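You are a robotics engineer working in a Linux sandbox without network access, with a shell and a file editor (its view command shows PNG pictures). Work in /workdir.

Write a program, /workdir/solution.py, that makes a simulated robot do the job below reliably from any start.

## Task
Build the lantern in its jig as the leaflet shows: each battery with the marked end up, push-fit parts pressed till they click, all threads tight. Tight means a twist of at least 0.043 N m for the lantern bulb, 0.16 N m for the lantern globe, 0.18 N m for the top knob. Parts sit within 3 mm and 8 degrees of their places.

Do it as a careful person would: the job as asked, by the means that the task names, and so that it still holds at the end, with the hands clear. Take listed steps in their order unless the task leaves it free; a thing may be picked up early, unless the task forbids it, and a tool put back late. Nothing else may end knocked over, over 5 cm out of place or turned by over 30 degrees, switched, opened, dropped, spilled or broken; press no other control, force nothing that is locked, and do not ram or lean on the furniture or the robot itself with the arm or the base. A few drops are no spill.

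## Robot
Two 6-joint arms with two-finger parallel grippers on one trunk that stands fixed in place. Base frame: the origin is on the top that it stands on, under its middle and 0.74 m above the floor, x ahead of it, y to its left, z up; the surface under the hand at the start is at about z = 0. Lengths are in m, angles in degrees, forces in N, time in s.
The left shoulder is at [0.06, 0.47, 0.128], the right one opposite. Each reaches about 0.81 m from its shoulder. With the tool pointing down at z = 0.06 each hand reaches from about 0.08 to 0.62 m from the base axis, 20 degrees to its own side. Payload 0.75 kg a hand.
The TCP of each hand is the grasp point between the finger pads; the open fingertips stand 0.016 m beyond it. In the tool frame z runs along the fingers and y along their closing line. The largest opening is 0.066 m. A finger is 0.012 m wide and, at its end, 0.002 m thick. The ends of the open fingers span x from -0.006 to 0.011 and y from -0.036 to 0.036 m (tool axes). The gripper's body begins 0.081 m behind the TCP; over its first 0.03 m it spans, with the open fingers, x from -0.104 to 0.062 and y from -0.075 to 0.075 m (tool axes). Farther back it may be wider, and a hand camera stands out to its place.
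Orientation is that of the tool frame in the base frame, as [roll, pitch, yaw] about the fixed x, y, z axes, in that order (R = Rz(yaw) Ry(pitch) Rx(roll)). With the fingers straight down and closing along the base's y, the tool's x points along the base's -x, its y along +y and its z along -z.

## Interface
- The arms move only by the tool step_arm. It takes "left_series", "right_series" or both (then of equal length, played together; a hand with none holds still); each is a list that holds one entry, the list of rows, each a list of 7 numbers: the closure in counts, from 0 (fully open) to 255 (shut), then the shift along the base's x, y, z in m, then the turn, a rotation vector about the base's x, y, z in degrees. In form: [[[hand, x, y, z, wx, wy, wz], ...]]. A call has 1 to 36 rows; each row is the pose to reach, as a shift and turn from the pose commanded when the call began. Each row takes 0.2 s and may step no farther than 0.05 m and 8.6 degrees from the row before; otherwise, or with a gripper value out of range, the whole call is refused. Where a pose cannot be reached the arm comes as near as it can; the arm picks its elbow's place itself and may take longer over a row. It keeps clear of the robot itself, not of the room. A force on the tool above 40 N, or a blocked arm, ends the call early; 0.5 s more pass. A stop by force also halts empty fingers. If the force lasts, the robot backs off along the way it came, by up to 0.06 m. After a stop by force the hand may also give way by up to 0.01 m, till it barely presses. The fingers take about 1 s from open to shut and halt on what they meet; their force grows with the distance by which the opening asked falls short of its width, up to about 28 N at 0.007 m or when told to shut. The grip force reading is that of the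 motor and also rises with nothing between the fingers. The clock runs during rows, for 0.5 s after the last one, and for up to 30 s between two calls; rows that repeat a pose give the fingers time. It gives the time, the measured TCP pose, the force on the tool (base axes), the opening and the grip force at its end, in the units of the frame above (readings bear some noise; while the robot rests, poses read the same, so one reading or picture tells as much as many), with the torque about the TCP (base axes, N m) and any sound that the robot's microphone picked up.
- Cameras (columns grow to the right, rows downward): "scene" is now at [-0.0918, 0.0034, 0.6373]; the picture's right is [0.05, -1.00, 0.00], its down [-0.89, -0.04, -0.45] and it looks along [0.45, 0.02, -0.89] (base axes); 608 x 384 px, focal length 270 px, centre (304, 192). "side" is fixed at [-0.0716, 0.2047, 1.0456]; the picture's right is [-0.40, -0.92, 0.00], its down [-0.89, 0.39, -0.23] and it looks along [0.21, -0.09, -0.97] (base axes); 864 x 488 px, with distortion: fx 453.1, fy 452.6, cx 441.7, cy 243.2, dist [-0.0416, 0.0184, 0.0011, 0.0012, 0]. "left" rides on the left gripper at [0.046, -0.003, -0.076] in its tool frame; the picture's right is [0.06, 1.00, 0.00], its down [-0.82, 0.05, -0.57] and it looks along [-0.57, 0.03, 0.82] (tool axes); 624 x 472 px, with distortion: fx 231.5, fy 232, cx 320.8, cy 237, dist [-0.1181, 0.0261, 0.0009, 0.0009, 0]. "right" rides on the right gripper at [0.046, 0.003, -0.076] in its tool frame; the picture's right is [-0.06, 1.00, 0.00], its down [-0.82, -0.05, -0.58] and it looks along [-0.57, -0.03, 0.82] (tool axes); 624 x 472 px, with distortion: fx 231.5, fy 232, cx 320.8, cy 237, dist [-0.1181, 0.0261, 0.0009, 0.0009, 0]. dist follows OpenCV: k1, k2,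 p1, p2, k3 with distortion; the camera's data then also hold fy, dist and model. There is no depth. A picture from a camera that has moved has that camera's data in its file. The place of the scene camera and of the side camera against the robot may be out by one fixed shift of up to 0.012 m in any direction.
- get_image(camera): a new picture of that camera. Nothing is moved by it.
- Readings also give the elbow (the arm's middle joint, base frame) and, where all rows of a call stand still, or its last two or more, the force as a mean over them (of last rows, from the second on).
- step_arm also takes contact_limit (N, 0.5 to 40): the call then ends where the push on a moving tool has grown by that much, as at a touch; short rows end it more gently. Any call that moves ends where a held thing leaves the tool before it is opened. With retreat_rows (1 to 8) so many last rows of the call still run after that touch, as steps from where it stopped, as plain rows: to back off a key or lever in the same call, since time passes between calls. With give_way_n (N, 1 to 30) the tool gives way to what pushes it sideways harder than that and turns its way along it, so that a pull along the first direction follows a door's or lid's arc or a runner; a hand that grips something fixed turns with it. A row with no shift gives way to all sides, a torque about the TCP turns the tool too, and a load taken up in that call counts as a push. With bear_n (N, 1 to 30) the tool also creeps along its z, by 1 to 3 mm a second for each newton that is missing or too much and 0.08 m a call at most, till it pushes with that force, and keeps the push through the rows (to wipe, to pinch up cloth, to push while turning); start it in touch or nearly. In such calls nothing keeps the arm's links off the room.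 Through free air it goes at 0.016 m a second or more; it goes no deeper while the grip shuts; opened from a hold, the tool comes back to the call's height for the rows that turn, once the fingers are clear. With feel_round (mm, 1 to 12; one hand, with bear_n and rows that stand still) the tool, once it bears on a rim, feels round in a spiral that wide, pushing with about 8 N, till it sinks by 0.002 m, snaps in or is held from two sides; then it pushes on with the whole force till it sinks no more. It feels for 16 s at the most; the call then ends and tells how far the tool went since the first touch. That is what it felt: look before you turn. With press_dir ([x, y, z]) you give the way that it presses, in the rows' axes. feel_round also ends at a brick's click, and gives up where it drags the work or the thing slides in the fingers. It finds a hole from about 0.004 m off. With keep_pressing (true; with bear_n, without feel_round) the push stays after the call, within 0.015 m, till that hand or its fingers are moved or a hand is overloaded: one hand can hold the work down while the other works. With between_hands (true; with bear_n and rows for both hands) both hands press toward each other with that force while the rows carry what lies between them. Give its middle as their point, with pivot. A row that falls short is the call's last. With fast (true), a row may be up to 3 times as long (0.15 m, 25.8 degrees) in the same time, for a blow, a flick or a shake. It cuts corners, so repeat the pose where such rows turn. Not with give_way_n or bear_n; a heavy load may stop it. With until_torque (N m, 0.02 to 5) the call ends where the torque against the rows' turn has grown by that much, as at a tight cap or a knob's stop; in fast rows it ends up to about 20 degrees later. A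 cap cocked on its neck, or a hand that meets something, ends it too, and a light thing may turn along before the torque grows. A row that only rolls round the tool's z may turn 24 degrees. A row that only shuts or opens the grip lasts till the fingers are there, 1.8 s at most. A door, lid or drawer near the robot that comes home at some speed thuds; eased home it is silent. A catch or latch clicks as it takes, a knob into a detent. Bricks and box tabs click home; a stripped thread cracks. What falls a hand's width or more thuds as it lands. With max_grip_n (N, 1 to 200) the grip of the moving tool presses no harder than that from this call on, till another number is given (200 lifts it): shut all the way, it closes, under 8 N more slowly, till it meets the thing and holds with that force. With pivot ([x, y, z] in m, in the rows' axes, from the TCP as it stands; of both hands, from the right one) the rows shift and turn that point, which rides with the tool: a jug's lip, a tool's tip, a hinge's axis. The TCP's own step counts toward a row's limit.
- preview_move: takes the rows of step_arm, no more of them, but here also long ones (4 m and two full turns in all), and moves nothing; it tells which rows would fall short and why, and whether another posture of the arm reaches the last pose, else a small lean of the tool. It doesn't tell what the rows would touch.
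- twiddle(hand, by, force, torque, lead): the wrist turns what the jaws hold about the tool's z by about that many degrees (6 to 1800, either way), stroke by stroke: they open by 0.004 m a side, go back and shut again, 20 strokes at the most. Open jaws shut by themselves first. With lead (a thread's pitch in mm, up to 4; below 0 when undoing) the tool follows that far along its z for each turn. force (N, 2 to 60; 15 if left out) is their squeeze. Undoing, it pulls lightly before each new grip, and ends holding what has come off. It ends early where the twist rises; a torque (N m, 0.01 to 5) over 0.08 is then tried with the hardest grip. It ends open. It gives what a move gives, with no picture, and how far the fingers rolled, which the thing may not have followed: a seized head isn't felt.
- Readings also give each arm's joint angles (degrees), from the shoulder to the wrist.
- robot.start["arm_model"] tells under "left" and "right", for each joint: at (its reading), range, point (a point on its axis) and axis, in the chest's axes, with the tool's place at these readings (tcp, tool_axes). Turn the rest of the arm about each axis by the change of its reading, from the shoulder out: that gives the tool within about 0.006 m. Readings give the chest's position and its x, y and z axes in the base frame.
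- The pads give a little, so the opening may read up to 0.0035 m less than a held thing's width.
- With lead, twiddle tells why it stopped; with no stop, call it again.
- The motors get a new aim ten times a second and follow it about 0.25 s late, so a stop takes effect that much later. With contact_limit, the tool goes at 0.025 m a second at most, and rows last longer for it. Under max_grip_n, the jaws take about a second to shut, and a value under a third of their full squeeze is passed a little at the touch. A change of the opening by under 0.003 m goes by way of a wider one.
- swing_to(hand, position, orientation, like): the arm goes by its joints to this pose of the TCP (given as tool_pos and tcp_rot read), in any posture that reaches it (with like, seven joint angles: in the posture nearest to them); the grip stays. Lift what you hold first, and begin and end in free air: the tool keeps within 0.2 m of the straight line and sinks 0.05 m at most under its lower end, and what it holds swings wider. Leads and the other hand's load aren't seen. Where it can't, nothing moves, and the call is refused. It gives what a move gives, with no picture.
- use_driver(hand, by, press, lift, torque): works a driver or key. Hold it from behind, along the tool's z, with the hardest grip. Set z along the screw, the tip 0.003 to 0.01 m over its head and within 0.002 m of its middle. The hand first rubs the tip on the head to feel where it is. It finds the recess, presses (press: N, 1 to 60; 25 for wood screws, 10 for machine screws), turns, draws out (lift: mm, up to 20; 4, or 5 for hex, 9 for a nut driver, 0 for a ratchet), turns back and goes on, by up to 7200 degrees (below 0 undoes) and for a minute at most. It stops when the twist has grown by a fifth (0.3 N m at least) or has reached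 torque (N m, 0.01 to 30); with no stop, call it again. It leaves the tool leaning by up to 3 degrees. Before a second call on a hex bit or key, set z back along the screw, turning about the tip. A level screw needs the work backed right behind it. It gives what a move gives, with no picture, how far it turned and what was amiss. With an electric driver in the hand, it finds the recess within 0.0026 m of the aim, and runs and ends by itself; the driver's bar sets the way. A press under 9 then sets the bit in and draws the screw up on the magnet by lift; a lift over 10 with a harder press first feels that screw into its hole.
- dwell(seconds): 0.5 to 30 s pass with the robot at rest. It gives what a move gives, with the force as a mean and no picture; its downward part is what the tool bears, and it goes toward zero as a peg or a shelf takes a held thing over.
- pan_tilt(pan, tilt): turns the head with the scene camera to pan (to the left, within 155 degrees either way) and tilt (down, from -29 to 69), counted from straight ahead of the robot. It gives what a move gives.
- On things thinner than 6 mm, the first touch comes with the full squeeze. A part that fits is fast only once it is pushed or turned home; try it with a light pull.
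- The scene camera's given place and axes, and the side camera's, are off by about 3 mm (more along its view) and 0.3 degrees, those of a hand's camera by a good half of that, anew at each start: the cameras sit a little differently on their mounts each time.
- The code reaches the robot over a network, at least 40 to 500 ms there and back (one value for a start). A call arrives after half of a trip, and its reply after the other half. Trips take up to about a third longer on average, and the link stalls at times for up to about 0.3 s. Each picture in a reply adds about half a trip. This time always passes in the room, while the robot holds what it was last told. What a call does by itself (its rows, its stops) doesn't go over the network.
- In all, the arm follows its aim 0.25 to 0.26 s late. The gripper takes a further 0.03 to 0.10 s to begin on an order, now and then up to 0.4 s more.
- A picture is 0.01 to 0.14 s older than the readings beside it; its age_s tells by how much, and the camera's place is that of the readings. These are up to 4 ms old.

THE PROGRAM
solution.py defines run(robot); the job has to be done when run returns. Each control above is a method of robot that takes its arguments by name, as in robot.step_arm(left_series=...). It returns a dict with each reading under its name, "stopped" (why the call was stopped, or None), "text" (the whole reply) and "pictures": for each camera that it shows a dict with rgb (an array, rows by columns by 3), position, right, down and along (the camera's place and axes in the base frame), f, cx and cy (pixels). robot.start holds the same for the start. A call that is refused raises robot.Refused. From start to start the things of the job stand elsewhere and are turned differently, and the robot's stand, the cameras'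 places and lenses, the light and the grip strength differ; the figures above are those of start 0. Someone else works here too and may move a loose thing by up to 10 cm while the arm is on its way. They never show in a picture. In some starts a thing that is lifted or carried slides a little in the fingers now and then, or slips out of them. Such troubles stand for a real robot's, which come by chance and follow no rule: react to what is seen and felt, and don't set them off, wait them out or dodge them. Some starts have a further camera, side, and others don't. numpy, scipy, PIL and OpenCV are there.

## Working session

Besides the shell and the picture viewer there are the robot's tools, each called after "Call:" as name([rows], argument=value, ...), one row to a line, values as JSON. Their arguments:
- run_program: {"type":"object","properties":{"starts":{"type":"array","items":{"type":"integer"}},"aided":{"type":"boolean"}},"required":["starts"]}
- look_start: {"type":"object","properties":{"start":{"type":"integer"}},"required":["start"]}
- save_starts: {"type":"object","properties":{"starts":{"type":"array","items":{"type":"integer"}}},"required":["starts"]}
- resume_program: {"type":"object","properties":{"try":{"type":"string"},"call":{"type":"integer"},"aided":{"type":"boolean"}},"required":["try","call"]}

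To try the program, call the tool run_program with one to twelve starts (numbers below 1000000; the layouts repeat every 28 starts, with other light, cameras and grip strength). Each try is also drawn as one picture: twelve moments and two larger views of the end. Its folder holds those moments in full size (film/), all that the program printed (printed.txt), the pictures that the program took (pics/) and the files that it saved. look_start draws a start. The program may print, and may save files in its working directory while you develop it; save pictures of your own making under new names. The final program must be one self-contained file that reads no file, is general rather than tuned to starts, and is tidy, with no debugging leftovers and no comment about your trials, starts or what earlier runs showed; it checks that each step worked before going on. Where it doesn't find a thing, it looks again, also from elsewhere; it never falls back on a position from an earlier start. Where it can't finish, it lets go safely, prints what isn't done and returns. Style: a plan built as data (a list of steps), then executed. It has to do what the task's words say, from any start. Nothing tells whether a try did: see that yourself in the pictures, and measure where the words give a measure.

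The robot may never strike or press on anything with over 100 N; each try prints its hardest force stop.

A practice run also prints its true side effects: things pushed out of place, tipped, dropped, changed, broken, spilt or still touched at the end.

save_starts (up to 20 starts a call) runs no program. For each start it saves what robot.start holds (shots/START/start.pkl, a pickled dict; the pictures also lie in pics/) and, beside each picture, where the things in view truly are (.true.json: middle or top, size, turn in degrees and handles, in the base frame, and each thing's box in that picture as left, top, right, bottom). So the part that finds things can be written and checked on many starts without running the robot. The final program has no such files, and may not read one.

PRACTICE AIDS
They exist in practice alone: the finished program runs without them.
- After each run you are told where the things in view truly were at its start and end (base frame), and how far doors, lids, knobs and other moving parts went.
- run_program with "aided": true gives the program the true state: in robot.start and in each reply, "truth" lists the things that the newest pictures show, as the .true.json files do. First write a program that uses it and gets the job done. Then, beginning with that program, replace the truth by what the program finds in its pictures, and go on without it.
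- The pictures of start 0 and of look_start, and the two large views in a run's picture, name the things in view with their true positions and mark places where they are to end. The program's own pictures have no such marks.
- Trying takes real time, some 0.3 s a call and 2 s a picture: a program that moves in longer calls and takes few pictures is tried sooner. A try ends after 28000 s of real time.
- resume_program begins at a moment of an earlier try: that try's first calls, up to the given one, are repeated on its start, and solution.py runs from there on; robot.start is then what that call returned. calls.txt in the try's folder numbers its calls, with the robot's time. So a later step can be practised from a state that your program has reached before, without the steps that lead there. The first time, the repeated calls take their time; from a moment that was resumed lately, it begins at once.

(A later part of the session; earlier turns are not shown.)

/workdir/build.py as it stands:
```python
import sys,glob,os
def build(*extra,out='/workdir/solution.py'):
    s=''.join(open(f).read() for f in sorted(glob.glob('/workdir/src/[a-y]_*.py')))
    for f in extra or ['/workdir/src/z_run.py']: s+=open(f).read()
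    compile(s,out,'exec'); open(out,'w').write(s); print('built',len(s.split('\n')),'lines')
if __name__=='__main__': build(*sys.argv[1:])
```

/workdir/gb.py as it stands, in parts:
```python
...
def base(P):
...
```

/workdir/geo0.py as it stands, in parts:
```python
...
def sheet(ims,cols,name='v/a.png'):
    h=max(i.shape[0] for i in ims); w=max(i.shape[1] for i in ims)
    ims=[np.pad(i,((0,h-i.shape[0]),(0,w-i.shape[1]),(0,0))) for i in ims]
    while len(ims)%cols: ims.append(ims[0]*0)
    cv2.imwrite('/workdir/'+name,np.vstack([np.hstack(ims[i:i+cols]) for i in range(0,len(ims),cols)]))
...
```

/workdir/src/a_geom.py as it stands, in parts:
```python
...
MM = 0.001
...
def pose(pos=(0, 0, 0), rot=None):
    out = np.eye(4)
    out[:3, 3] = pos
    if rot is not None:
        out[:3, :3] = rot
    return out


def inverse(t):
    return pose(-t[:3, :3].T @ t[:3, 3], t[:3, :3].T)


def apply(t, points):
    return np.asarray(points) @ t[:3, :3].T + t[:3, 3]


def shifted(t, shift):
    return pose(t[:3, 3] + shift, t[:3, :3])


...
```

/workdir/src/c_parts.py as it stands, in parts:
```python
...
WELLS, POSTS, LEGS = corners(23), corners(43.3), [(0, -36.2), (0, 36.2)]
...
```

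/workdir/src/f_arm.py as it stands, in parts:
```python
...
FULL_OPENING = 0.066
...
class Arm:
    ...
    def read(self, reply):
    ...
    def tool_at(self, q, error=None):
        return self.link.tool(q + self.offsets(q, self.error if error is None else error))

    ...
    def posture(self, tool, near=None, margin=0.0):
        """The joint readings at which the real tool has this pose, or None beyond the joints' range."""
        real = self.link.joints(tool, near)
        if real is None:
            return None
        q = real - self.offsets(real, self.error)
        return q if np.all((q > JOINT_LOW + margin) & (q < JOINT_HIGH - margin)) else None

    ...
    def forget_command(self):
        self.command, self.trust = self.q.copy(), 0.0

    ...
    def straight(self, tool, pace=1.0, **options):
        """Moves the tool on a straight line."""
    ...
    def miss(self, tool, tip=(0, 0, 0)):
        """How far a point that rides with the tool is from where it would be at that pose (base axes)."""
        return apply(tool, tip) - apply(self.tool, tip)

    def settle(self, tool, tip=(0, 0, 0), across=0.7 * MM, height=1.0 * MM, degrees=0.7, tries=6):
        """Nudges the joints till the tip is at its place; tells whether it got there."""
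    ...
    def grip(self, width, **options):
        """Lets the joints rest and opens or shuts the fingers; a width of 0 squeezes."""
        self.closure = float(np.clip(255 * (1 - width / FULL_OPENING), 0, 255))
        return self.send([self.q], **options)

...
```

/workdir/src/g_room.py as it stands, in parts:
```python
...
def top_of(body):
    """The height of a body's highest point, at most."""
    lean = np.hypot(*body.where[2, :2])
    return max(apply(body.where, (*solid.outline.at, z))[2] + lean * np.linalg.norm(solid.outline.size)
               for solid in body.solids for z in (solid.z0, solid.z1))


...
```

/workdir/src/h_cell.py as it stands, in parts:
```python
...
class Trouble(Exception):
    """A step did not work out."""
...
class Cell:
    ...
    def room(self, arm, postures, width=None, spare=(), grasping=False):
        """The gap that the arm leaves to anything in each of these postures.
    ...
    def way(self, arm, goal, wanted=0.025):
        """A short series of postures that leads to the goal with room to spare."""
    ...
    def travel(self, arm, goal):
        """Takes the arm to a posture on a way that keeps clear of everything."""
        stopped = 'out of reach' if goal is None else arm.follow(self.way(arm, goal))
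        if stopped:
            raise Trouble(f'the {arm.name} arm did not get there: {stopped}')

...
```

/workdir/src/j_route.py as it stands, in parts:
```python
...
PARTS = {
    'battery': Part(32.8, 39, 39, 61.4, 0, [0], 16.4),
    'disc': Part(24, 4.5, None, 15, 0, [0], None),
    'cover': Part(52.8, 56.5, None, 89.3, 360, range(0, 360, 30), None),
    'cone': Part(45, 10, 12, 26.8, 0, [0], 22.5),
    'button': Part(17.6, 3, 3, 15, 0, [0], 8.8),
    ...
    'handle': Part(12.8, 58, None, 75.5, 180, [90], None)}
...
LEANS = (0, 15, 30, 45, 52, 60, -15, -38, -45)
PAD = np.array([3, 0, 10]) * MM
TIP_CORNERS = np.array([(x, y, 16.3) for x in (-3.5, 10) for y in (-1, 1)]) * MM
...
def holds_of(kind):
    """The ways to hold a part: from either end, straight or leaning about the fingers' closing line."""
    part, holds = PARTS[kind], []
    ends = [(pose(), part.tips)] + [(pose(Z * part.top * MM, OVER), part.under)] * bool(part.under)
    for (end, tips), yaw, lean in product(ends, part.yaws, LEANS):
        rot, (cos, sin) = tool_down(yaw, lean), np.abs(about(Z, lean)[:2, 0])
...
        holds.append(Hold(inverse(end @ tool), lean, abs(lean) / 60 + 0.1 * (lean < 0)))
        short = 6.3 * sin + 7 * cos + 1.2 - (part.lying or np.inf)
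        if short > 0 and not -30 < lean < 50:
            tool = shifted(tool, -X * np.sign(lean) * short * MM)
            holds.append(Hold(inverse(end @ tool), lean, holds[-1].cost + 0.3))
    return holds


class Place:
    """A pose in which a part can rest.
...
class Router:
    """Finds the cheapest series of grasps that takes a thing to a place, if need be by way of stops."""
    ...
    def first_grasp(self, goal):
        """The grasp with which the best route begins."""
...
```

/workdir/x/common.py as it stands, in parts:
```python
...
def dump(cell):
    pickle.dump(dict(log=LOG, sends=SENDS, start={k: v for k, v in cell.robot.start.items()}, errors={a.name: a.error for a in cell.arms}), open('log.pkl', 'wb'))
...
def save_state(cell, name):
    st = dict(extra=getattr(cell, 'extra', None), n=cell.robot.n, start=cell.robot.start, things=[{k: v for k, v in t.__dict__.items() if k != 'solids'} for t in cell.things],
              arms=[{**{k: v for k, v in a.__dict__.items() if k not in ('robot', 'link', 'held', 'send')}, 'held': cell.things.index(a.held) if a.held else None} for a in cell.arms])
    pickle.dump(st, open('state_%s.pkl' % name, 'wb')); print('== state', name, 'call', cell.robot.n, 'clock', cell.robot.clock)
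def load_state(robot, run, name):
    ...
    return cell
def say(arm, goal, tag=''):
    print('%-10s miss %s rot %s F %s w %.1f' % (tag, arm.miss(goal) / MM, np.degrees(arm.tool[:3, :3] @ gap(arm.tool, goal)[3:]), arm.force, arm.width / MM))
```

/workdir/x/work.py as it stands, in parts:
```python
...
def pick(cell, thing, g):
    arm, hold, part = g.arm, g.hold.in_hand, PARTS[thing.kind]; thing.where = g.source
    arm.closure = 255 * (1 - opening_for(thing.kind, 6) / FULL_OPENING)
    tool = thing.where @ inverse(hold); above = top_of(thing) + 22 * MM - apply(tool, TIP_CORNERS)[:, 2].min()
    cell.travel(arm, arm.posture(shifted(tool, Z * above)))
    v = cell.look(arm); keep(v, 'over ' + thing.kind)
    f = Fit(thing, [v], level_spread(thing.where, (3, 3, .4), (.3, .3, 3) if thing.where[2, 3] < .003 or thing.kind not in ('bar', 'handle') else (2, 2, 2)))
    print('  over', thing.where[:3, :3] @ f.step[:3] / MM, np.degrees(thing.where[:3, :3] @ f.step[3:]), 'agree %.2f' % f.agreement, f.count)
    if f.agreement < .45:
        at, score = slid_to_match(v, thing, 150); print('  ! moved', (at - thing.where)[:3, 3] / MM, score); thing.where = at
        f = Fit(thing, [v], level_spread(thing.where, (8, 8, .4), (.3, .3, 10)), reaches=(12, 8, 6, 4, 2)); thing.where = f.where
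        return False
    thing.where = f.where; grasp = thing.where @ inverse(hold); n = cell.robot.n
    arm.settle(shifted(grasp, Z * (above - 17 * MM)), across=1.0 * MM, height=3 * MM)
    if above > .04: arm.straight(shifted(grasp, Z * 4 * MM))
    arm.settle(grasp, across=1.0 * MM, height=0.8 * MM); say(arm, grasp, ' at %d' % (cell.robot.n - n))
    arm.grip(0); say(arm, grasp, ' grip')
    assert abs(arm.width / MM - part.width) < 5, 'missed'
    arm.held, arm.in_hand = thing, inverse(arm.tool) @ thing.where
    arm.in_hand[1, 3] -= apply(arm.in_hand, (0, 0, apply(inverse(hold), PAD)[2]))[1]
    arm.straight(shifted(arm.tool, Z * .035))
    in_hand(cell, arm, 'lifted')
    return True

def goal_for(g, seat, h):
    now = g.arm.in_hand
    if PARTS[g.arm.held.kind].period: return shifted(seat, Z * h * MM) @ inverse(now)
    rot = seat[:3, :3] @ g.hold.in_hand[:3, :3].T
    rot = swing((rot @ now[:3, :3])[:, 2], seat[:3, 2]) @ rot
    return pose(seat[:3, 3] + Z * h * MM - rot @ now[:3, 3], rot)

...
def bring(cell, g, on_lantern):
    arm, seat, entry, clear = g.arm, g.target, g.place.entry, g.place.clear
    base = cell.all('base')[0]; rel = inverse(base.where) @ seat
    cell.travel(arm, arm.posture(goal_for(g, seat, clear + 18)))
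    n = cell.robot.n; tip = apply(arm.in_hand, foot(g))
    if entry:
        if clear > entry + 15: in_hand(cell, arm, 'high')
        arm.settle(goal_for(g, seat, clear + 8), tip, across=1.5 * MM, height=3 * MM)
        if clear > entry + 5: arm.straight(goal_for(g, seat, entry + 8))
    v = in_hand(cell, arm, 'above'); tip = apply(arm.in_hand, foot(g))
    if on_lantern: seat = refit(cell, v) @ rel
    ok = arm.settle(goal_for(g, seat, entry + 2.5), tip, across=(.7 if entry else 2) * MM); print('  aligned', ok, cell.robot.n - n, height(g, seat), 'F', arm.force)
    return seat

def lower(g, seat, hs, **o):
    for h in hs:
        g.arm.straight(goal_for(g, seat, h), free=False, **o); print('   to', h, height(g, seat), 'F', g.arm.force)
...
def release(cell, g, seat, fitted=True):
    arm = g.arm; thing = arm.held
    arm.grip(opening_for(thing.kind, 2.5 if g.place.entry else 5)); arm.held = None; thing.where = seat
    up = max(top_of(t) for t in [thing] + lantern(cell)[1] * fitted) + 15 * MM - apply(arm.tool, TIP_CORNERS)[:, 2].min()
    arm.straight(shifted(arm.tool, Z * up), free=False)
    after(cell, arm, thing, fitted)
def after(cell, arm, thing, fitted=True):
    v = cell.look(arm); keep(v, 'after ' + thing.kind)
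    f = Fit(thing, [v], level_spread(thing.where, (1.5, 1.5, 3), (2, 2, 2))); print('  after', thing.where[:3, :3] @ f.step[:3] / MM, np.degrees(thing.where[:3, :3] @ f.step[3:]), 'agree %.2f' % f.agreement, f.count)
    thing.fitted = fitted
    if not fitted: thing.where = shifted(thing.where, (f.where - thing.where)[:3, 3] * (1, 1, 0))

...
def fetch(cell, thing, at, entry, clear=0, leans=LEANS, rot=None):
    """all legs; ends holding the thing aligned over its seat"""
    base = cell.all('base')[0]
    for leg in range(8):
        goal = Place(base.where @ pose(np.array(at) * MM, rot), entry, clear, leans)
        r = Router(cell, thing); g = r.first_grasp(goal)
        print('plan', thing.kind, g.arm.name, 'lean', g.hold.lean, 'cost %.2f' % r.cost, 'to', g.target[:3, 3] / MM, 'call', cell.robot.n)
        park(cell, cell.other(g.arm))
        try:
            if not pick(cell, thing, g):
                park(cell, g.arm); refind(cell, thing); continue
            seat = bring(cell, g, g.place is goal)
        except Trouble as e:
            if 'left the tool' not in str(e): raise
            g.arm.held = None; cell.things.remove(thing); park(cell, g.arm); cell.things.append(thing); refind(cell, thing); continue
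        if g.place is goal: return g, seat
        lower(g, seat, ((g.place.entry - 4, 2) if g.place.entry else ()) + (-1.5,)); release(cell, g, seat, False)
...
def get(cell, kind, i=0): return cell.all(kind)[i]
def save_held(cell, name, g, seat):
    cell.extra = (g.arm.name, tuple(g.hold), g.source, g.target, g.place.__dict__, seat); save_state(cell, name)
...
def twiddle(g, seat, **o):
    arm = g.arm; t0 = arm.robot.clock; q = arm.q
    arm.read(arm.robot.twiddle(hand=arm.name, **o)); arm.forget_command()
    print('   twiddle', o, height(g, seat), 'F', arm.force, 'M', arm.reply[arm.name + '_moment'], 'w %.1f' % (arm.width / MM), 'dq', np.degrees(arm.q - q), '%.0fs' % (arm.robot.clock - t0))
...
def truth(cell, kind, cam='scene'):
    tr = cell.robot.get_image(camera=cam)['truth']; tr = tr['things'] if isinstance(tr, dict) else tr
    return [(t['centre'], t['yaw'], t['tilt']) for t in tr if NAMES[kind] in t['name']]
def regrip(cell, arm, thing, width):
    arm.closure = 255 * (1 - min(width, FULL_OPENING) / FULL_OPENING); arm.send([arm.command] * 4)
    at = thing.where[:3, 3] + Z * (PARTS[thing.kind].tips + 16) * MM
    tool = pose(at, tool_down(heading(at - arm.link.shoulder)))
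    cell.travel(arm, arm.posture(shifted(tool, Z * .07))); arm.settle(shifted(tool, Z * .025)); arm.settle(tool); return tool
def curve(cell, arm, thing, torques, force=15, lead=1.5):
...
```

```bash
cd /workdir
python3 - <<'EOF'
p='/workdir/src/j_route.py'; s=open(p).read()
s=s.replace("""        tool = pose(Z * (tips + 6 * cos + 6.5 * sin) * MM - rot @ PAD, rot)
""","""        pad = PAD * (lean != 0 or kind not in THREADED, 1, 1)
        tool = pose(Z * (tips + 6 * cos + 6.5 * sin) * MM - rot @ pad, rot)
""").replace("LEANS = (0,","THREADED = ('bulb', 'globe', 'knob')\nLEANS = (0,")
open(p,'w').write(s)
EOF
cat > x/e7.py <<'EOF'

def run(robot):
    cell = load_state(robot, '018', 'poked'); base = get(cell, 'base')
    try:
        g, seat = fetch(cell, get(cell, 'tube'), (0, 0, 119.7), 8, 36); save_held(cell, 'tube_over', g, seat)
        lower(g, seat, (6, 2, -2, -6, -9)); release(cell, g, seat); save_state(cell, 'tube')
        g, seat = fetch(cell, get(cell, 'gasket'), (0, 0, 92.9), 14.5, 78); save_held(cell, 'gasket_over', g, seat)
        lower(g, seat, (11, 6, 2, -1, -4, -7)); release(cell, g, seat); save_state(cell, 'gasket')
        g, seat = fetch(cell, get(cell, 'globe'), (0, 0, 100.7), 7, 70, leans=[0]); save_held(cell, 'globe_over', g, seat)
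        lower(g, seat, (7, 5, 3, 1)); save_held(cell, 'globe_low', g, seat)
        twiddle(g, seat, by=1440, lead=2, torque=0.25, force=20)
        save_held(cell, 'globe_tw', g, seat); release(cell, g, seat); save_state(cell, 'globe')
    finally:
        dump(cell)
EOF
python3 build.py x/common.py x/work.py x/e7.py
```

```text
built 1458 lines
```

Call:
resume_program(try="018_start0", call=319, aided=true)

```text
start 0: the program ran to its end; ended at 716 s after 86 calls; force stops 2, the hardest at 44 N; side effects: none; picture: runs/020_start0/film.png
truly, at the start (base frame, m): large battery middle [0.203, -0.061, 0.031], turned 83.0 degrees; large battery middle [0.096, 0.149, 0.031], turned 46.0 degrees; large battery middle [0.169, 0.167, 0.031], turned 113.0 degrees; large battery middle [0.277, 0.288, 0.031], turned -63.0 degrees; contact disc middle [0.083, 0.28, 0.008], turned 47.0 degrees; reflector cone middle [0.231, -0.199, 0.014], turned 151.0 degrees; diffuser tube middle [0.41, 0.03, 0.024], turned -138.0 degrees; globe gasket middle [0.407, 0.17, 0.004], turned 115.0 degrees; lantern hood middle [0.311, 0.433, 0.009], turned 146.0 degrees; sealing washer middle [0.259, -0.009, 0.004], turned -105.0 degrees; battery cover middle [0.39, 0.28, 0.045], turned -90.0 degrees; switch button middle [0.258, -0.12, 0.008], turned 47.0 degrees; lantern bulb middle [0.299, -0.277, 0.019], turned 102.0 degrees; lantern globe middle [0.153, 0.065, 0.062], turned 131.0 degrees; guard bar middle [0.322, -0.049, 0.058], turned -79.0 degrees; guard bar middle [0.331, -0.094, 0.058], turned -79.0 degrees
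truly, at the end (base frame, m): reflector cone middle [0.294, 0.115, 0.107], turned 100.0 degrees; diffuser tube middle [0.295, 0.115, 0.144], turned -138.0 degrees; globe gasket middle [0.294, 0.116, 0.097], turned -110.0 degrees; lantern hood middle [0.311, 0.433, 0.009], turned 146.0 degrees; sealing washer middle [0.259, -0.009, 0.004], turned -105.0 degrees; battery cover middle [0.295, 0.115, 0.084], turned -90.0 degrees; switch button middle [0.252, 0.115, 0.101], turned 107.0 degrees; lantern globe middle [0.295, 0.115, 0.164], turned -179.0 degrees; guard bar middle [0.322, -0.049, 0.058], turned -79.0 degrees; guard bar middle [0.331, -0.094, 0.058], turned -79.0 degrees; guard bar middle [0.339, -0.138, 0.058], turned -79.0 degrees; guard bar middle [0.347, -0.182, 0.058], turned -79.0 degrees; top knob middle [0.113, -0.106, 0.01], turned -117.0 degrees; carrying handle middle [0.437, -0.128, 0.045], turned -78.0 degrees; lantern tub middle [0.295, 0.115, 0.045], turned -90.0 degrees; die spring middle [0.27, -0.495, 0.015], turned 50.0 degrees
3 0.03] seen [-0.83 -0.11  0.19  0.05  0.43  0.04] agree 0.71 427
  aligned True 7 [-0.58 -0.27 17.02] F [-1.6  3.5 -2.2]
== state gasket_over call 367 clock 594.5
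   to 11 [ 0.59 -0.12 13.3 ] F [-0.1 -2.   4.3]
   to 6 [0.1  0.22 6.74] F [ 0.8 -1.4  2.2]
   to 2 [-0.12  0.19  2.73] F [-0.2 -1.9  2.3]
   to -1 [-0.32  0.15  1.14] F [ 0.4 -1.1  5.8]
   to -4 [-0.11 -0.09  0.66] F [-0.7  0.5 10.4]
   to -7 [ 0.45 -0.49 -0.07] F [-1.1  2.2 15.4]
  after [-0.02  0.33  1.13] [ 3.39  3.53 -0.01] agree 0.88 50
== state gasket call 376 clock 602.0
plan globe left lean 0 cost 1.00 to [303.27 115.77 100.85] call 376
  over [-0.21 -0.03 -0.26] [0.01 0.03 0.01] agree 1.00 98
 at 6      miss [0.22 0.09 0.14] rot [-0.17 -0.09  0.2 ] F [-1.6  7.  -1.3] w 64.8
 grip      miss [-0.19 -0.01  0.04] rot [-0.17 -0.08  0.3 ] F [ 0.4 -1.2  0.4] w 58.3
   >> 386 stopped in row 3 (left hand): the held thing left the tool; the commanded pose is now the measured one
  in hand lifted [ 2.94 -0.78  0.1 ] [-0.03  2.04 -0.  ] agree 0.14 40 sd [0.32 0.45 0.95 0.33 0.25 1.49] w 6.5
  in hand high [-1.    0.17 -0.02] [ 0.1  -0.32 -0.  ] agree 0.26 39 sd [0.22 0.47 0.85 0.33 0.19 1.49] w 6.5
  in hand above [-3.02 -0.21 -0.34] [ 0.75 -2.   -0.02] agree 0.30 38 sd [0.24 0.53 0.96 0.38 0.21 1.49] w 6.5
  lantern [-0.17  0.01  0.  ] [ 0.   -0.01 -0.04] seen [-0.65  0.39 -0.04  0.08  0.04 -0.07] agree 0.68 485
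   >> 397 stopped in row 2 (left hand): the force on the tool passed its limit at 44 N (the readings are from after the stop); the commanded pose is now the measured one
  aligned False 9 [ 1.45 -1.72 25.87] F [ 0.5 -0.6  1.2]
== state globe_over call 397 clock 626.4
   to 7 [ 1.93 -1.96 25.83] F [ 2.5 -2.5 32.3]
   to 5 [ 2.07 -2.32 25.87] F [ 2.  -1.4 35.7]
   to 3 [ 2.2  -2.58 25.82] F [ 2.4 -1.5 39.2]
   >> 401 stopped in row 1 (left hand): the force on the tool passed its limit at 40 N (the readings are from after the stop); the commanded pose is now the measured one
   to 1 [ 2.24 -2.74 26.06] F [-0.5  1.5  1.1]
== state globe_low call 401 clock 629.9
   >> 402 fingers rolled: 738.0 | strokes: 7 | stopped: it turns too hard, or the strokes slip, at about 0.11 N m
   twiddle {'by': 1440, 'lead': 2, 'torque': 0.25, 'force': 20} [ 1.31 -1.7  23.6 ] F [-0.59  0.5  -0.51] M [-0.03, -0.11, -0.05] w 66.0 dq [ -0.01   0.     0.45  -0.08  -0.45 -60.01] 83s
== state globe_tw call 402 clock 713.3
  after [-0.5  -0.39 -0.09] [-0.82  0.12  0.  ] agree 0.97 78
== state globe call 405 clock 715.3
```

```bash
cd /workdir; grep -v "^ at\|^ grip" runs/020_start0/printed.txt | cut -c1-130 | head -24; cat > x/e8.py <<'EOF'

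def run(robot):
    cell = load_state(robot, '020', 'gasket'); base = get(cell, 'base'); t = get(cell, 'globe'); L = cell.left
    try:
        g = Router(cell, t).first_grasp(Place(base.where @ pose((0, 0, .1)), 7, 70, [0])); t.where = g.source
        tool = t.where @ inverse(g.hold.in_hand); L.closure = 0
        cell.travel(L, L.posture(shifted(tool, Z * .075))); L.settle(shifted(tool, Z * .03), across=1 * MM, height=3 * MM)
        for i in range(8):
            L.settle(tool, across=1 * MM); L.grip(0); f0 = L.reply['left_gripper_force']
            s = L.straight(shifted(L.tool, Z * .012)); a = truth(cell, 'globe', 'left')[0][0][2]
            s = s or L.straight(shifted(L.tool, Z * .04)); b = truth(cell, 'globe', 'left')[0][0][2]
            print(i, s, a, b, 'w %.1f' % (L.width / MM), f0, L.reply['left_gripper_force'], L.force, L.miss(tool) / MM)
            if not s: L.straight(shifted(tool, Z * .003)); L.straight(shifted(tool, -Z * .001), free=False)
            L.grip(FULL_OPENING)
    finally:
        dump(cell)
EOF
python3 build.py x/common.py x/work.py x/e8.py
```

```text
plan tube left lean 15 cost 1.42 to [303.15 115.99 119.82] call 319
  over [-0.14  0.25 -0.06] [-0.21 -0.12  0.01] agree 0.62 91
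  in hand lifted [ 0.18 -0.8  -0.02] [ 0.02  0.03 -0.01] agree 0.84 77 sd [0.14 0.1  0.17 0.14 0.19 1.49] w 27.3
  in hand high [ 0.12 -0.11 -0.17] [ 0.1   0.06 -0.03] agree 0.84 77 sd [0.15 0.1  0.17 0.14 0.19 1.49] w 27.3
  in hand above [-0.    0.04 -0.03] [-0.04 -0.03  0.01] agree 0.81 77 sd [0.15 0.1  0.18 0.15 0.19 1.49] w 27.3
  lantern [-0.13 -0.07  0.  ] [ 0.01  0.   -0.04] seen [-0.65  0.21 -0.03  0.11  0.08 -0.08] agree 0.90 423
  aligned True 8 [-0.49  0.11  9.99] F [-3.6  4.2 -2.8]
== state tube_over call 341 clock 563.3
   to 6 [-0.54  0.34  6.78] F [ 0.5 -1.1  3.3]
   to 2 [-0.4  -0.15  2.98] F [ 0.4 -1.5  4. ]
   to -2 [ 0.19 -0.26  0.31] F [ 1.3 -1.6  8.5]
   to -6 [ 0.51 -0.56  0.27] F [-1.  -0.2 14.8]
   to -9 [ 0.71 -0.95  0.21] F [-2.1  1.6 18.3]
  after [0.03 0.04 1.3 ] [-0.67 -0.31  0.  ] agree 1.00 91
== state tube call 349 clock 569.6
plan gasket left lean 15 cost 2.68 to [303.01 115.91  93.03] call 349
  over [ 0.59 -0.04 -0.01] [-0.06  0.22 -0.  ] agree 0.97 102
  in hand lifted [-2.02 -0.83 -0.29] [ 0.32 -0.63 -0.09] agree 1.00 92 sd [0.12 0.07 0.15 0.21 0.21 1.49] w 58.9
  in hand high [ 0.04 -0.03 -0.16] [ 0.06  0.14 -0.02] agree 1.00 92 sd [0.12 0.07 0.15 0.23 0.22 1.49] w 58.9
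  in hand above [0.08 0.04 0.08] [-0.22 -0.36  0.06] agree 0.91 69 sd [0.13 0.07 0.16 0.26 0.32 1.49] w 58.9
  lantern [ 0.2  -0.12  0.02] [0.01 0.03 0.03] seen [-0.83 -0.11  0.19  0.05  0.43  0.04] agree 0.71 427
  aligned True 7 [-0.58 -0.27 17.02] F [-1.6  3.5 -2.2]
== state gasket_over call 367 clock 594.5
   to 11 [ 0.59 -0.12 13.3 ] F [-0.1 -2.   4.3]
built 1460 lines
```

Call:
resume_program(try="020_start0", call=376, aided=true)

```text
start 0: the program ran to its end; ended at 670 s after 73 calls; force stops 0; side effects: none; picture: runs/021_start0/film.png
truly, at the start (base frame, m): large battery middle [0.203, -0.061, 0.031], turned 83.0 degrees; large battery middle [0.096, 0.149, 0.031], turned 46.0 degrees; large battery middle [0.169, 0.167, 0.031], turned 113.0 degrees; large battery middle [0.277, 0.288, 0.031], turned -63.0 degrees; contact disc middle [0.083, 0.28, 0.008], turned 47.0 degrees; reflector cone middle [0.231, -0.199, 0.014], turned 151.0 degrees; diffuser tube middle [0.41, 0.03, 0.024], turned -138.0 degrees; globe gasket middle [0.407, 0.17, 0.004], turned 115.0 degrees; lantern hood middle [0.311, 0.433, 0.009], turned 146.0 degrees; sealing washer middle [0.259, -0.009, 0.004], turned -105.0 degrees; battery cover middle [0.39, 0.28, 0.045], turned -90.0 degrees; switch button middle [0.258, -0.12, 0.008], turned 47.0 degrees; lantern bulb middle [0.299, -0.277, 0.019], turned 102.0 degrees; lantern globe middle [0.153, 0.065, 0.062], turned 131.0 degrees; guard bar middle [0.322, -0.049, 0.058], turned -79.0 degrees; guard bar middle [0.331, -0.094, 0.058], turned -79.0 degrees
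truly, at the end (base frame, m): reflector cone middle [0.295, 0.114, 0.107], turned 100.0 degrees; diffuser tube middle [0.296, 0.115, 0.144], turned -138.0 degrees; globe gasket middle [0.295, 0.115, 0.097], turned -110.0 degrees; lantern hood middle [0.311, 0.433, 0.009], turned 146.0 degrees; sealing washer middle [0.259, -0.009, 0.004], turned -105.0 degrees; battery cover middle [0.295, 0.115, 0.084], turned -90.0 degrees; switch button middle [0.252, 0.115, 0.101], turned 106.0 degrees; lantern globe middle [0.152, 0.069, 0.062], turned 132.0 degrees; guard bar middle [0.322, -0.049, 0.058], turned -79.0 degrees; guard bar middle [0.331, -0.094, 0.058], turned -79.0 degrees; guard bar middle [0.339, -0.138, 0.058], turned -79.0 degrees; guard bar middle [0.347, -0.182, 0.058], turned -79.0 degrees; top knob middle [0.113, -0.106, 0.01], turned -117.0 degrees; carrying handle middle [0.437, -0.128, 0.045], turned -78.0 degrees; lantern tub middle [0.295, 0.115, 0.045], turned -90.0 degrees; bar holder middle [0.331, -0.094, 0.01], turned -79.0 degrees
0 None 0.074 0.114 w 58.3 28.3 27.7 [-0.6 -0.1 -5.2] [ -0.07   1.38 -52.49]
1 None 0.074 0.114 w 58.3 28.0 28.3 [-0.2  1.  -5.6] [ -0.73   1.21 -52.03]
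2 None 0.074 0.113 w 58.3 28.0 27.5 [-0.4  1.  -5.4] [  0.36   0.61 -50.9 ]
3 None 0.074 0.114 w 58.3 27.4 28.2 [ 0.1  1.2 -4.7] [ -0.44   1.9  -52.74]
4 None 0.074 0.113 w 58.3 27.3 27.9 [ 0.1  1.5 -4.8] [  0.12  -0.22 -51.67]
5 None 0.073 0.113 w 58.3 27.7 27.5 [-0.5  0.5 -5.9] [  0.33  -0.01 -51.49]
6 None 0.074 0.115 w 58.3 28.2 28.3 [-1.2  0.9 -5.1] [ -0.97  -0.01 -52.73]
7 None 0.074 0.114 w 58.3 28.2 28.1 [-0.8  1.  -4.1] [ -0.28  -0.82 -52.09]
```

```bash
cd /workdir; cat > x/e9.py <<'EOF'

def run(robot):
    cell = load_state(robot, '020', 'globe'); base = get(cell, 'base'); L = cell.left
    try:
        curve(cell, L, get(cell, 'globe'), (.12, .2, .26), 20, 2)
        L.straight(shifted(L.tool, Z * .075), free=False); after(cell, L, get(cell, 'globe')); save_state(cell, 'globe2')
        for i in range(4):
            g, seat = fetch(cell, get(cell, 'bar', i), (*POSTS[i], 92.9), 9.6); save_held(cell, 'bar_over%d' % i, g, seat)
            lower(g, seat, (7, 3, 0, -3, -6, -9)); release(cell, g, seat); save_state(cell, 'bar%d' % i)
    finally:
        dump(cell)
EOF
python3 - <<'EOF'
p='/workdir/x/work.py'; s=open(p).read()
s=s.replace("    arm.straight(shifted(arm.tool, Z * .035))\n","    st = arm.straight(shifted(arm.tool, Z * .035))\n    if st: raise Trouble(st)\n")
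s=s.replace("    arm.settle(goal_for(g, seat, clear + 8), tip, across=1.5 * MM, height=3 * MM)\n","    arm.settle(goal_for(g, seat, clear + 8), tip, across=1.5 * MM, height=3 * MM)\n        assert abs(arm.width / MM - PARTS[arm.held.kind].width) < 4\n")
s=s.replace("g.arm.held = None; cell.things.remove(thing);","g.arm.held = None; g.arm.grip(.05); g.arm.straight(shifted(g.arm.tool, Z * .08)); cell.things.remove(thing);")
s=s.replace("def say(","def say_(")
open(p,'w').write(s)
EOF
python3 build.py x/common.py x/work.py x/e9.py
```

```text
built 1457 lines
```

Call:
resume_program(try="020_start0", call=405, aided=true)

```text
start 0: the program ran to its end; ended at 881 s after 175 calls; force stops 0; side effects: none; picture: runs/022_start0/film.png
truly, at the start (base frame, m): large battery middle [0.203, -0.061, 0.031], turned 83.0 degrees; large battery middle [0.096, 0.149, 0.031], turned 46.0 degrees; large battery middle [0.169, 0.167, 0.031], turned 113.0 degrees; large battery middle [0.277, 0.288, 0.031], turned -63.0 degrees; contact disc middle [0.083, 0.28, 0.008], turned 47.0 degrees; reflector cone middle [0.231, -0.199, 0.014], turned 151.0 degrees; diffuser tube middle [0.41, 0.03, 0.024], turned -138.0 degrees; globe gasket middle [0.407, 0.17, 0.004], turned 115.0 degrees; lantern hood middle [0.311, 0.433, 0.009], turned 146.0 degrees; sealing washer middle [0.259, -0.009, 0.004], turned -105.0 degrees; battery cover middle [0.39, 0.28, 0.045], turned -90.0 degrees; switch button middle [0.258, -0.12, 0.008], turned 47.0 degrees; lantern bulb middle [0.299, -0.277, 0.019], turned 102.0 degrees; lantern globe middle [0.153, 0.065, 0.062], turned 131.0 degrees; guard bar middle [0.322, -0.049, 0.058], turned -79.0 degrees; guard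 bar middle [0.331, -0.094, 0.058], turned -79.0 degrees
truly, at the end (base frame, m): reflector cone middle [0.295, 0.114, 0.107], turned 100.0 degrees; diffuser tube middle [0.295, 0.114, 0.144], turned -138.0 degrees; globe gasket middle [0.295, 0.115, 0.097], turned -110.0 degrees; lantern hood middle [0.311, 0.433, 0.009], turned 146.0 degrees; sealing washer middle [0.259, -0.009, 0.004], turned -105.0 degrees; battery cover middle [0.295, 0.115, 0.084], turned -90.0 degrees; switch button middle [0.252, 0.115, 0.101], turned 106.0 degrees; lantern globe middle [0.295, 0.115, 0.166], turned 147.0 degrees; guard bar middle [0.252, 0.072, 0.145], turned -75.0 degrees; guard bar middle [0.252, 0.158, 0.145], turned -75.0 degrees; guard bar middle [0.338, 0.072, 0.145], turned -45.0 degrees; guard bar middle [0.338, 0.158, 0.145], turned -17.0 degrees; top knob middle [0.113, -0.106, 0.01], turned -117.0 degrees; carrying handle middle [0.437, -0.128, 0.045], turned -78.0 degrees; lantern tub middle [0.295, 0.115, 0.045], turned -90.0 degrees; die spring middle [0.27, -0.495, 0.015], turned 50.0 degrees
10.9
  lantern [-0.26 -0.46  0.01] [ 0.01 -0.01 -0.1 ] seen [-1.06 -1.46  0.03 -0.11  0.08 -0.04] agree 0.70 356
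  aligned True 6 [-0.18  0.3  11.84] F [ 6.4 13.   3.6]
== state bar_over2 call 514 clock 806.8
   to 7 [0.26 0.41 9.39] F [ 6.3 12.   3.8]
   to 3 [-0.92  0.53  1.89] F [1.2 4.9 5. ]
   to 0 [-0.54  0.76  1.71] F [0.6 2.7 3. ]
   >> 518 heard: snap
   to -3 [-0.27  2.71  0.12] F [ 2.8  7.7 13.4]
   to -6 [-0.38  2.6   0.12] F [-2.6 -2.6  3.3]
   to -9 [-0.04  2.87  0.1 ] F [ 5.  10.9 15.6]
  after [-0.12  0.35 -0.48] [ 0.4  -0.12 -0.  ] agree 0.79 35
== state bar2 call 523 clock 814.2
plan bar right lean 0 cost 2.60 to [329.55 -49.58   6.  ] call 523
  over [1.54 1.23 0.01] [ 0.97 -0.81  0.  ] agree 0.71 44
 at 6      miss [-0.39  0.42 -0.24] rot [-0.05  0.04  0.01] F [-5.4 -6.  -2.3] w 23.6
 grip      miss [-0.4   0.52 -0.44] rot [-0.05  0.04  0.01] F [-0.1  0.6  0. ] w 10.9
  in hand lifted [1.79 1.23 0.42] [ 0.47  1.02 -0.  ] agree 0.60 37 sd [0.3  0.19 0.91 0.16 0.31 1.49] w 10.9
  in hand above [0.37 0.07 0.14] [-0.15  1.74  0.02] agree 0.43 36 sd [0.36 0.22 0.9  0.19 0.34 1.49] w 10.9
  aligned False 8 [ 0.52  0.89 17.58] F [5.  5.5 1.7]
   to 10 [-0.76  0.56 10.18] F [0.  1.7 2.5]
   to 2 [-0.21  0.2   2.68] F [0.7 1.6 2.7]
   to -1.5 [-0.25  0.84  0.08] F [1.9 4.3 9.8]
  after [ 0.93 -0.18  0.39] [ 0.96  0.02 -0.  ] agree 0.59 36
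plan bar left lean 15 cost 1.61 to [346.1  158.52  93.03] call 549
  over [0.27 1.11 0.1 ] [ 0.2   0.18 -0.  ] agree 0.72 36
 at 6      miss [-0.06 -0.22 -0.45] rot [-0.   -0.09  0.02] F [ 1.6 -2.4  2.6] w 23.6
 grip      miss [-0.15 -0.01  1.14] rot [-0.04 -0.    0.01] F [ 3.8 -5.4  0.6] w 10.5
  in hand lifted [-0.93 -0.47 -0.35] [-0.29 -0.79  0.08] agree 0.79 34 sd [0.31 0.14 0.71 0.15 0.42 1.49] w 10.5
  in hand above [ 0.11 -0.22 -0.36] [ 0.18  1.02 -0.05] agree 0.64 31 sd [0.35 0.17 0.86 0.23 0.56 1.49] w 10.5
  lantern [ 0.09  0.01 -0.01] [-0.01  0.02  0.04] seen [-0.7  -0.47  0.01 -0.12  0.23  0.08] agree 0.71 367
  aligned False 9 [ 1.04 -0.32 12.94] F [-0.3  0.5  0.7]
== state bar_over3 call 571 clock 874.2
   to 7 [0.   0.01 8.59] F [ 0.7 -1.9  2.1]
   to 3 [-0.43 -0.19  4.37] F [ 1.2 -1.2  3.2]
   >> 574 heard: snap
   to 0 [-0.02 -0.94  1.6 ] F [ 0.4 -2.4  3.3]
   to -3 [ 0.49 -1.49  1.33] F [-0.2 -1.3 15. ]
   to -6 [ 1.22 -2.18  0.89] F [ 0.9 -0.2 15.3]
   to -9 [ 2.04 -2.75 -1.16] F [ 0.6 -1.1 15.6]
  after [ 0.16 -0.05 -1.77] [ 0.56 -0.03 -0.  ] agree 0.60 35
== state bar3 call 580 clock 881.3
```

```bash
cd /workdir; grep -v "^ at\|^ grip\|==" runs/022_start0/printed.txt | cut -c1-150 | head -44
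```

```text
! later moment
! later moment
  yaw [([0.295, 0.115, 0.169], 55.0, 0)]
   >> 416 fingers rolled: 90.0 | strokes: 2
  tq 0.12 [([0.295, 0.115, 0.168], -34.0, 0)] [-0.88 -0.34  1.02] q6 -93 w 66.0
   >> 424 fingers rolled: 90.0 | strokes: 2
  tq 0.2 [([0.295, 0.115, 0.167], -124.0, 0)] [0.06 0.21 0.09] q6 -92 w 66.0
   >> 432 fingers rolled: 90.0 | strokes: 2
  tq 0.26 [([0.295, 0.115, 0.166], 147.0, 0)] [0.25 0.2  0.28] q6 -93 w 66.0
  after [ 0.07 -0.81  2.68] [-0.76 -0.39  0.  ] agree 0.99 78
plan bar left lean 30 cost 1.50 to [259.7   72.55  93.08] call 441
  over [-0.09  1.26  0.03] [-0.16 -0.05 -0.  ] agree 0.60 28
  in hand lifted [-0.5  -0.07 -0.54] [-0.59  0.95  0.34] agree 0.53 32 sd [0.42 0.16 0.67 0.22 0.89 1.49] w 10.9
  in hand above [-1.44 -0.12  0.82] [ 0.14 -1.1  -0.07] agree 0.81 33 sd [0.33 0.16 0.58 0.19 0.72 1.49] w 10.9
  lantern [ 0.1   0.24 -0.  ] [-0.    0.01 -0.34] seen [-0.53  1.01 -0.33  0.12  0.19 -0.36] agree 0.69 277
  aligned True 7 [-0.65  0.08 12.52] F [-1.5  2.8 -0.7]
   to 7 [ 0.23 -0.63  8.8 ] F [ 1.9 -0.3  3.3]
   to 3 [-0.11 -0.67  4.79] F [ 1.  -1.3  2.5]
   to 0 [-0.13 -0.58  1.69] F [-1.  -1.5  3.5]
   >> 468 heard: snap
   to -3 [-0.11 -1.33  0.72] F [-0.7  0.2  7.5]
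   to -6 [ 0.21 -3.09  0.51] F [-0.9 -0.5 13.2]
   to -9 [ 0.58 -3.78  0.39] F [-1.4  0.2 15.3]
  after [-0.34  0.1   1.49] [-0.23 -0.37  0.  ] agree 0.68 35
plan bar left lean 30 cost 1.69 to [260.24 159.65  93.11] call 473
  over [-0.03  0.8   0.02] [-0.53 -0.14 -0.  ] agree 0.74 27
  in hand lifted [-0.87 -0.47 -0.15] [-0.22 -0.18  0.13] agree 0.68 29 sd [0.4  0.14 0.7  0.21 0.85 1.49] w 10.9
  in hand above [ 0.07 -0.24 -0.34] [ 0.14  0.02 -0.08] agree 0.84 34 sd [0.32 0.13 0.6  0.19 0.73 1.49] w 10.9
  lantern [-0.22 -0.22 -0.01] [ 0.   -0.01  0.4 ] seen [-0.66 -0.67 -0.14 -0.04  0.02  0.39] agree 0.81 389
  aligned True 5 [-0.59  0.03 11.77] F [-0.9  2.7 -1.7]
   to 7 [-0.27 -0.76  8.02] F [ 1.  -1.8  3.3]
   to 3 [ 0.23 -0.57  4.75] F [ 0.9 -1.   2.6]
   to 0 [-0.   -0.59  2.58] F [ 0.5 -1.   4.1]
   >> 492 heard: snap
   to -3 [ 0.27 -1.03  1.39] F [-2.5  3.3 12. ]
   to -6 [ 0.29 -1.52  1.4 ] F [-3.6  4.2 15.8]
   to -9 [ 0.76 -2.47  0.77] F [-4.6  4.7 18.3]
  after [ 0.14  0.05 -0.52] [ 0.2   0.06 -0.  ] agree 0.69 35
plan bar right lean 30 cost 1.61 to [346.25  72.47  92.98] call 497
  over [0.8  0.68 0.01] [ 0.54 -0.76 -0.  ] agree 0.76 36
  in hand lifted [0.03 1.05 0.01] [ 0.1   0.21 -0.06] agree 0.50 39 sd [0.35 0.21 0.6  0.22 0.71 1.49] w 10.9
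  in hand above [ 0.33 -0.22  0.01] [ 0.2   0.82 -0.12] agree 0.71 39 sd [0.31 0.15 0.54 0.15 0.66 1.49] w 10.9
  lantern [-0.26 -0.46  0.01] [ 0.01 -0.01 -0.1 ] seen [-1.06 -1.46  0.03 -0.11  0.08 -0.04] agree 0.70 356
  aligned True 6 [-0.18  0.3  11.84] F [ 6.4 13.   3.6]
```

```bash
cd /workdir
cat > x/e10.py <<'EOF'

def run(robot):
    cell = load_state(robot, '022', 'bar3'); base = get(cell, 'base'); L = cell.left
    try:
        regrip(cell, L, get(cell, 'globe'), .066)
        L.read(L.robot.twiddle(hand='left', by=720, lead=4, torque=.24, force=20)); L.forget_command(); print(truth(cell, 'globe', 'left'), L.width)
        L.closure = 0; L.straight(shifted(L.tool, Z * .075), free=False); after(cell, L, get(cell, 'globe')); save_state(cell, 'globe3')
        g, seat = fetch(cell, get(cell, 'hood'), (0, 0, 189), 36); save_held(cell, 'hood_over', g, seat)
        lower(g, seat, (32, 20, 11, 8, 5, 2, -1, -4, -7)); release(cell, g, seat); save_state(cell, 'hood')
        g, seat = fetch(cell, get(cell, 'washer'), (0, 0, 207), 18, leans=[0, 15]); save_held(cell, 'washer_over', g, seat)
        lower(g, seat, (14, 6, 2, -1, -4)); release(cell, g, seat); save_state(cell, 'washer')
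        g, seat = fetch(cell, get(cell, 'knob'), (0, 0, 215), 10, leans=[0]); save_held(cell, 'knob_over', g, seat)
        lower(g, seat, (9, 7, 5, 3)); save_held(cell, 'knob_low', g, seat)
    finally:
        dump(cell)
EOF
python3 build.py x/common.py x/work.py x/e10.py; cat > pr.sh <<'EOF'
#!/bin/bash
grep -v "^ at\|^ grip\|^==" /workdir/runs/$1*/printed.txt | sed 's/ sd \[.*\]//' | cut -c1-${4:-140} | sed -n "${2:-1},${3:-60}p"
EOF
chmod +x pr.sh
```

```text
built 1461 lines
```

Call:
resume_program(try="022_start0", call=580, aided=true)

```text
start 0: the program crashed; ended at 961 s after 10 calls; force stops 1, the hardest at 42 N; side effects: lt tub was pushed out of place; picture: runs/023_start0/film.png
truly, at the start (base frame, m): large battery middle [0.203, -0.061, 0.031], turned 83.0 degrees; large battery middle [0.096, 0.149, 0.031], turned 46.0 degrees; large battery middle [0.169, 0.167, 0.031], turned 113.0 degrees; large battery middle [0.277, 0.288, 0.031], turned -63.0 degrees; contact disc middle [0.083, 0.28, 0.008], turned 47.0 degrees; reflector cone middle [0.231, -0.199, 0.014], turned 151.0 degrees; diffuser tube middle [0.41, 0.03, 0.024], turned -138.0 degrees; globe gasket middle [0.407, 0.17, 0.004], turned 115.0 degrees; lantern hood middle [0.311, 0.433, 0.009], turned 146.0 degrees; sealing washer middle [0.259, -0.009, 0.004], turned -105.0 degrees; battery cover middle [0.39, 0.28, 0.045], turned -90.0 degrees; switch button middle [0.258, -0.12, 0.008], turned 47.0 degrees; lantern bulb middle [0.299, -0.277, 0.019], turned 102.0 degrees; lantern globe middle [0.153, 0.065, 0.062], turned 131.0 degrees; guard bar middle [0.322, -0.049, 0.058], turned -79.0 degrees; guard bar middle [0.331, -0.094, 0.058], turned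 -79.0 degrees
truly, at the end (base frame, m): reflector cone middle [0.304, 0.304, 0.102], turned -143.0 degrees; diffuser tube middle [0.304, 0.304, 0.139], turned -24.0 degrees; globe gasket middle [0.304, 0.304, 0.092], turned 7.0 degrees; lantern hood middle [0.313, 0.455, 0.009], turned 161.0 degrees; sealing washer middle [0.259, -0.009, 0.004], turned -105.0 degrees; battery cover middle [0.305, 0.304, 0.079], turned 28.0 degrees; switch button middle [0.325, 0.266, 0.096], turned -135.0 degrees; lantern globe middle [0.305, 0.304, 0.16], turned 50.0 degrees; guard bar middle [0.363, 0.287, 0.14], turned 43.0 degrees; guard bar middle [0.287, 0.246, 0.14], turned 43.0 degrees; guard bar middle [0.322, 0.362, 0.14], turned 73.0 degrees; guard bar middle [0.246, 0.322, 0.14], turned 103.0 degrees; top knob middle [0.113, -0.106, 0.01], turned -117.0 degrees; carrying handle middle [0.437, -0.128, 0.045], turned -78.0 degrees; lantern tub middle [0.305, 0.304, 0.04], turned 28.0 degrees; die spring middle [0.27, -0.495, 0.015], turned 50.0 degrees
   >> 587 fingers rolled: 224.0 | strokes: 6
[([0.295, 0.115, 0.164], -74.0, 0)] 0.066
  after [-0.06  0.36  1.5 ] [ 0.27  0.23 -0.  ] agree 0.78 68
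== state globe3 call 589 clock 955.9
plan hood left lean 0 cost 1.02 to [302.94 115.32 189.15] call 589
   >> 590 stopped in row 22 (left hand): the force on the tool passed its limit at 42 N (the readings are from after the stop); the commanded pose is now the measured one
Traceback (most recent call last):
  File "solution.py", line 1453, in run
    g, seat = fetch(cell, get(cell, 'hood'), (0, 0, 189), 36); save_held(cell, 'hood_over', g, seat)
              ~~~~~^^^^^^^^^^^^^^^^^^^^^^^^^^^^^^^^^^^^^^^^^^
  File "solution.py", line 1403, in fetch
    if not pick(cell, thing, g):
           ~~~~^^^^^^^^^^^^^^^^
  File "solution.py", line 1318, in pick
    cell.travel(arm, arm.posture(shifted(tool, Z * above)))
    ~~~~~~~~~~~^^^^^^^^^^^^^^^^^^^^^^^^^^^^^^^^^^^^^^^^^^^^
  File "solution.py", line 974, in travel
    raise Trouble(f'the {arm.name} arm did not get there: {stopped}')
<run_path>.Trouble: the left arm did not get there: stopped in row 22 (left hand): the force on the tool passed its limit at 42 N (the readings are from after the stop); the commanded pose is now the measured one
```

```bash
cd /workdir; ./pr.sh 023 1 42
```

```text
   >> 587 fingers rolled: 224.0 | strokes: 6
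[([0.295, 0.115, 0.164], -74.0, 0)] 0.066
  after [-0.06  0.36  1.5 ] [ 0.27  0.23 -0.  ] agree 0.78 68
plan hood left lean 0 cost 1.02 to [302.94 115.32 189.15] call 589
   >> 590 stopped in row 22 (left hand): the force on the tool passed its limit at 42 N (the readings are from after the stop); the commande
Traceback (most recent call last):
  File "solution.py", line 1453, in run
    g, seat = fetch(cell, get(cell, 'hood'), (0, 0, 189), 36); save_held(cell, 'hood_over', g, seat)
              ~~~~~^^^^^^^^^^^^^^^^^^^^^^^^^^^^^^^^^^^^^^^^^^
  File "solution.py", line 1403, in fetch
    if not pick(cell, thing, g):
           ~~~~^^^^^^^^^^^^^^^^
  File "solution.py", line 1318, in pick
    cell.travel(arm, arm.posture(shifted(tool, Z * above)))
    ~~~~~~~~~~~^^^^^^^^^^^^^^^^^^^^^^^^^^^^^^^^^^^^^^^^^^^^
  File "solution.py", line 974, in travel
    raise Trouble(f'the {arm.name} arm did not get there: {stopped}')
<run_path>.Trouble: the left arm did not get there: stopped in row 22 (left hand): the force on the tool passed its limit at 42 N (the readi
```

```bash
cd /workdir; ls runs/023_start0/film; python3 - <<'EOF'
from geo0 import *
exec(open('x/common.py').read()); exec(open('x/work.py').read())
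st=pickle.load(open('runs/023_start0/state_globe3.pkl','rb'))
class R: start={**st['start'],'clock':st['arms'][0]['reply']['clock']}; Refused=Exception
cell=load_state(R,'023','globe3'); L=cell.left
print(L.tool[:3,3]/MM,np.degrees(L.q),np.degrees(L.command), L.width)
t=get(cell,'hood'); base=get(cell,'base'); g=Router(cell,t).first_grasp(Place(base.where@pose((0,0,.189)),36)); t.where=g.source
tool=t.where@inverse(g.hold.in_hand); above = top_of(t) + 22 * MM - apply(tool, TIP_CORNERS)[:, 2].min()
w=cell.way(L,L.posture(shifted(tool,Z*above)))
for q in w: print(np.degrees(q),L.tool_at(q)[:3,3]/MM)
P=np.vstack([np.linspace(a,b,12) for a,b in zip([L.q]+w,w)]); print(cell.room(L,P)/MM); print((L.link.tool(P)[::3,:3,3]/MM).round())
fs=sorted(glob.glob('runs/023_start0/film/*.png')); sheet([cv2.imread(f) for f in fs[-4:]],2)
EOF
```

```text
00_670s.png
01_705s.png
02_705s.png
03_743s.png
04_782s.png
05_782s.png
06_823s.png
07_823s.png
08_867s.png
09_956s.png
10_956s.png
11_961s.png
[300.16 114.35 185.77] [  56.12   13.78   80.07    0.05   88.52 -175.06] [  56.01   13.47   80.52    0.1    88.32 -175.1 ] 0.066
[  56.73  -14.72   98.23    1.53  101.16 -104.2 ] [206.46 240.96 268.37]
[  7.95  -7.03 133.31   1.01  56.04 -28.51] [322.61 431.92  56.3 ]
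[ 0.72  3.64  4.31 12.77 22.73 26.61 28.37 34.17 40.   40.   40.   40.   40.   40.   40.   40.   40.   40.   40.   40.   40.   40.   39.93 27.27]
[[294. 121. 185.]
 [270. 153. 215.]
 [244. 187. 240.]
 [218. 223. 259.]
 [200. 247. 268.]
 [258. 276. 207.]
 [299. 326. 148.]
 [316. 389.  91.]]
```

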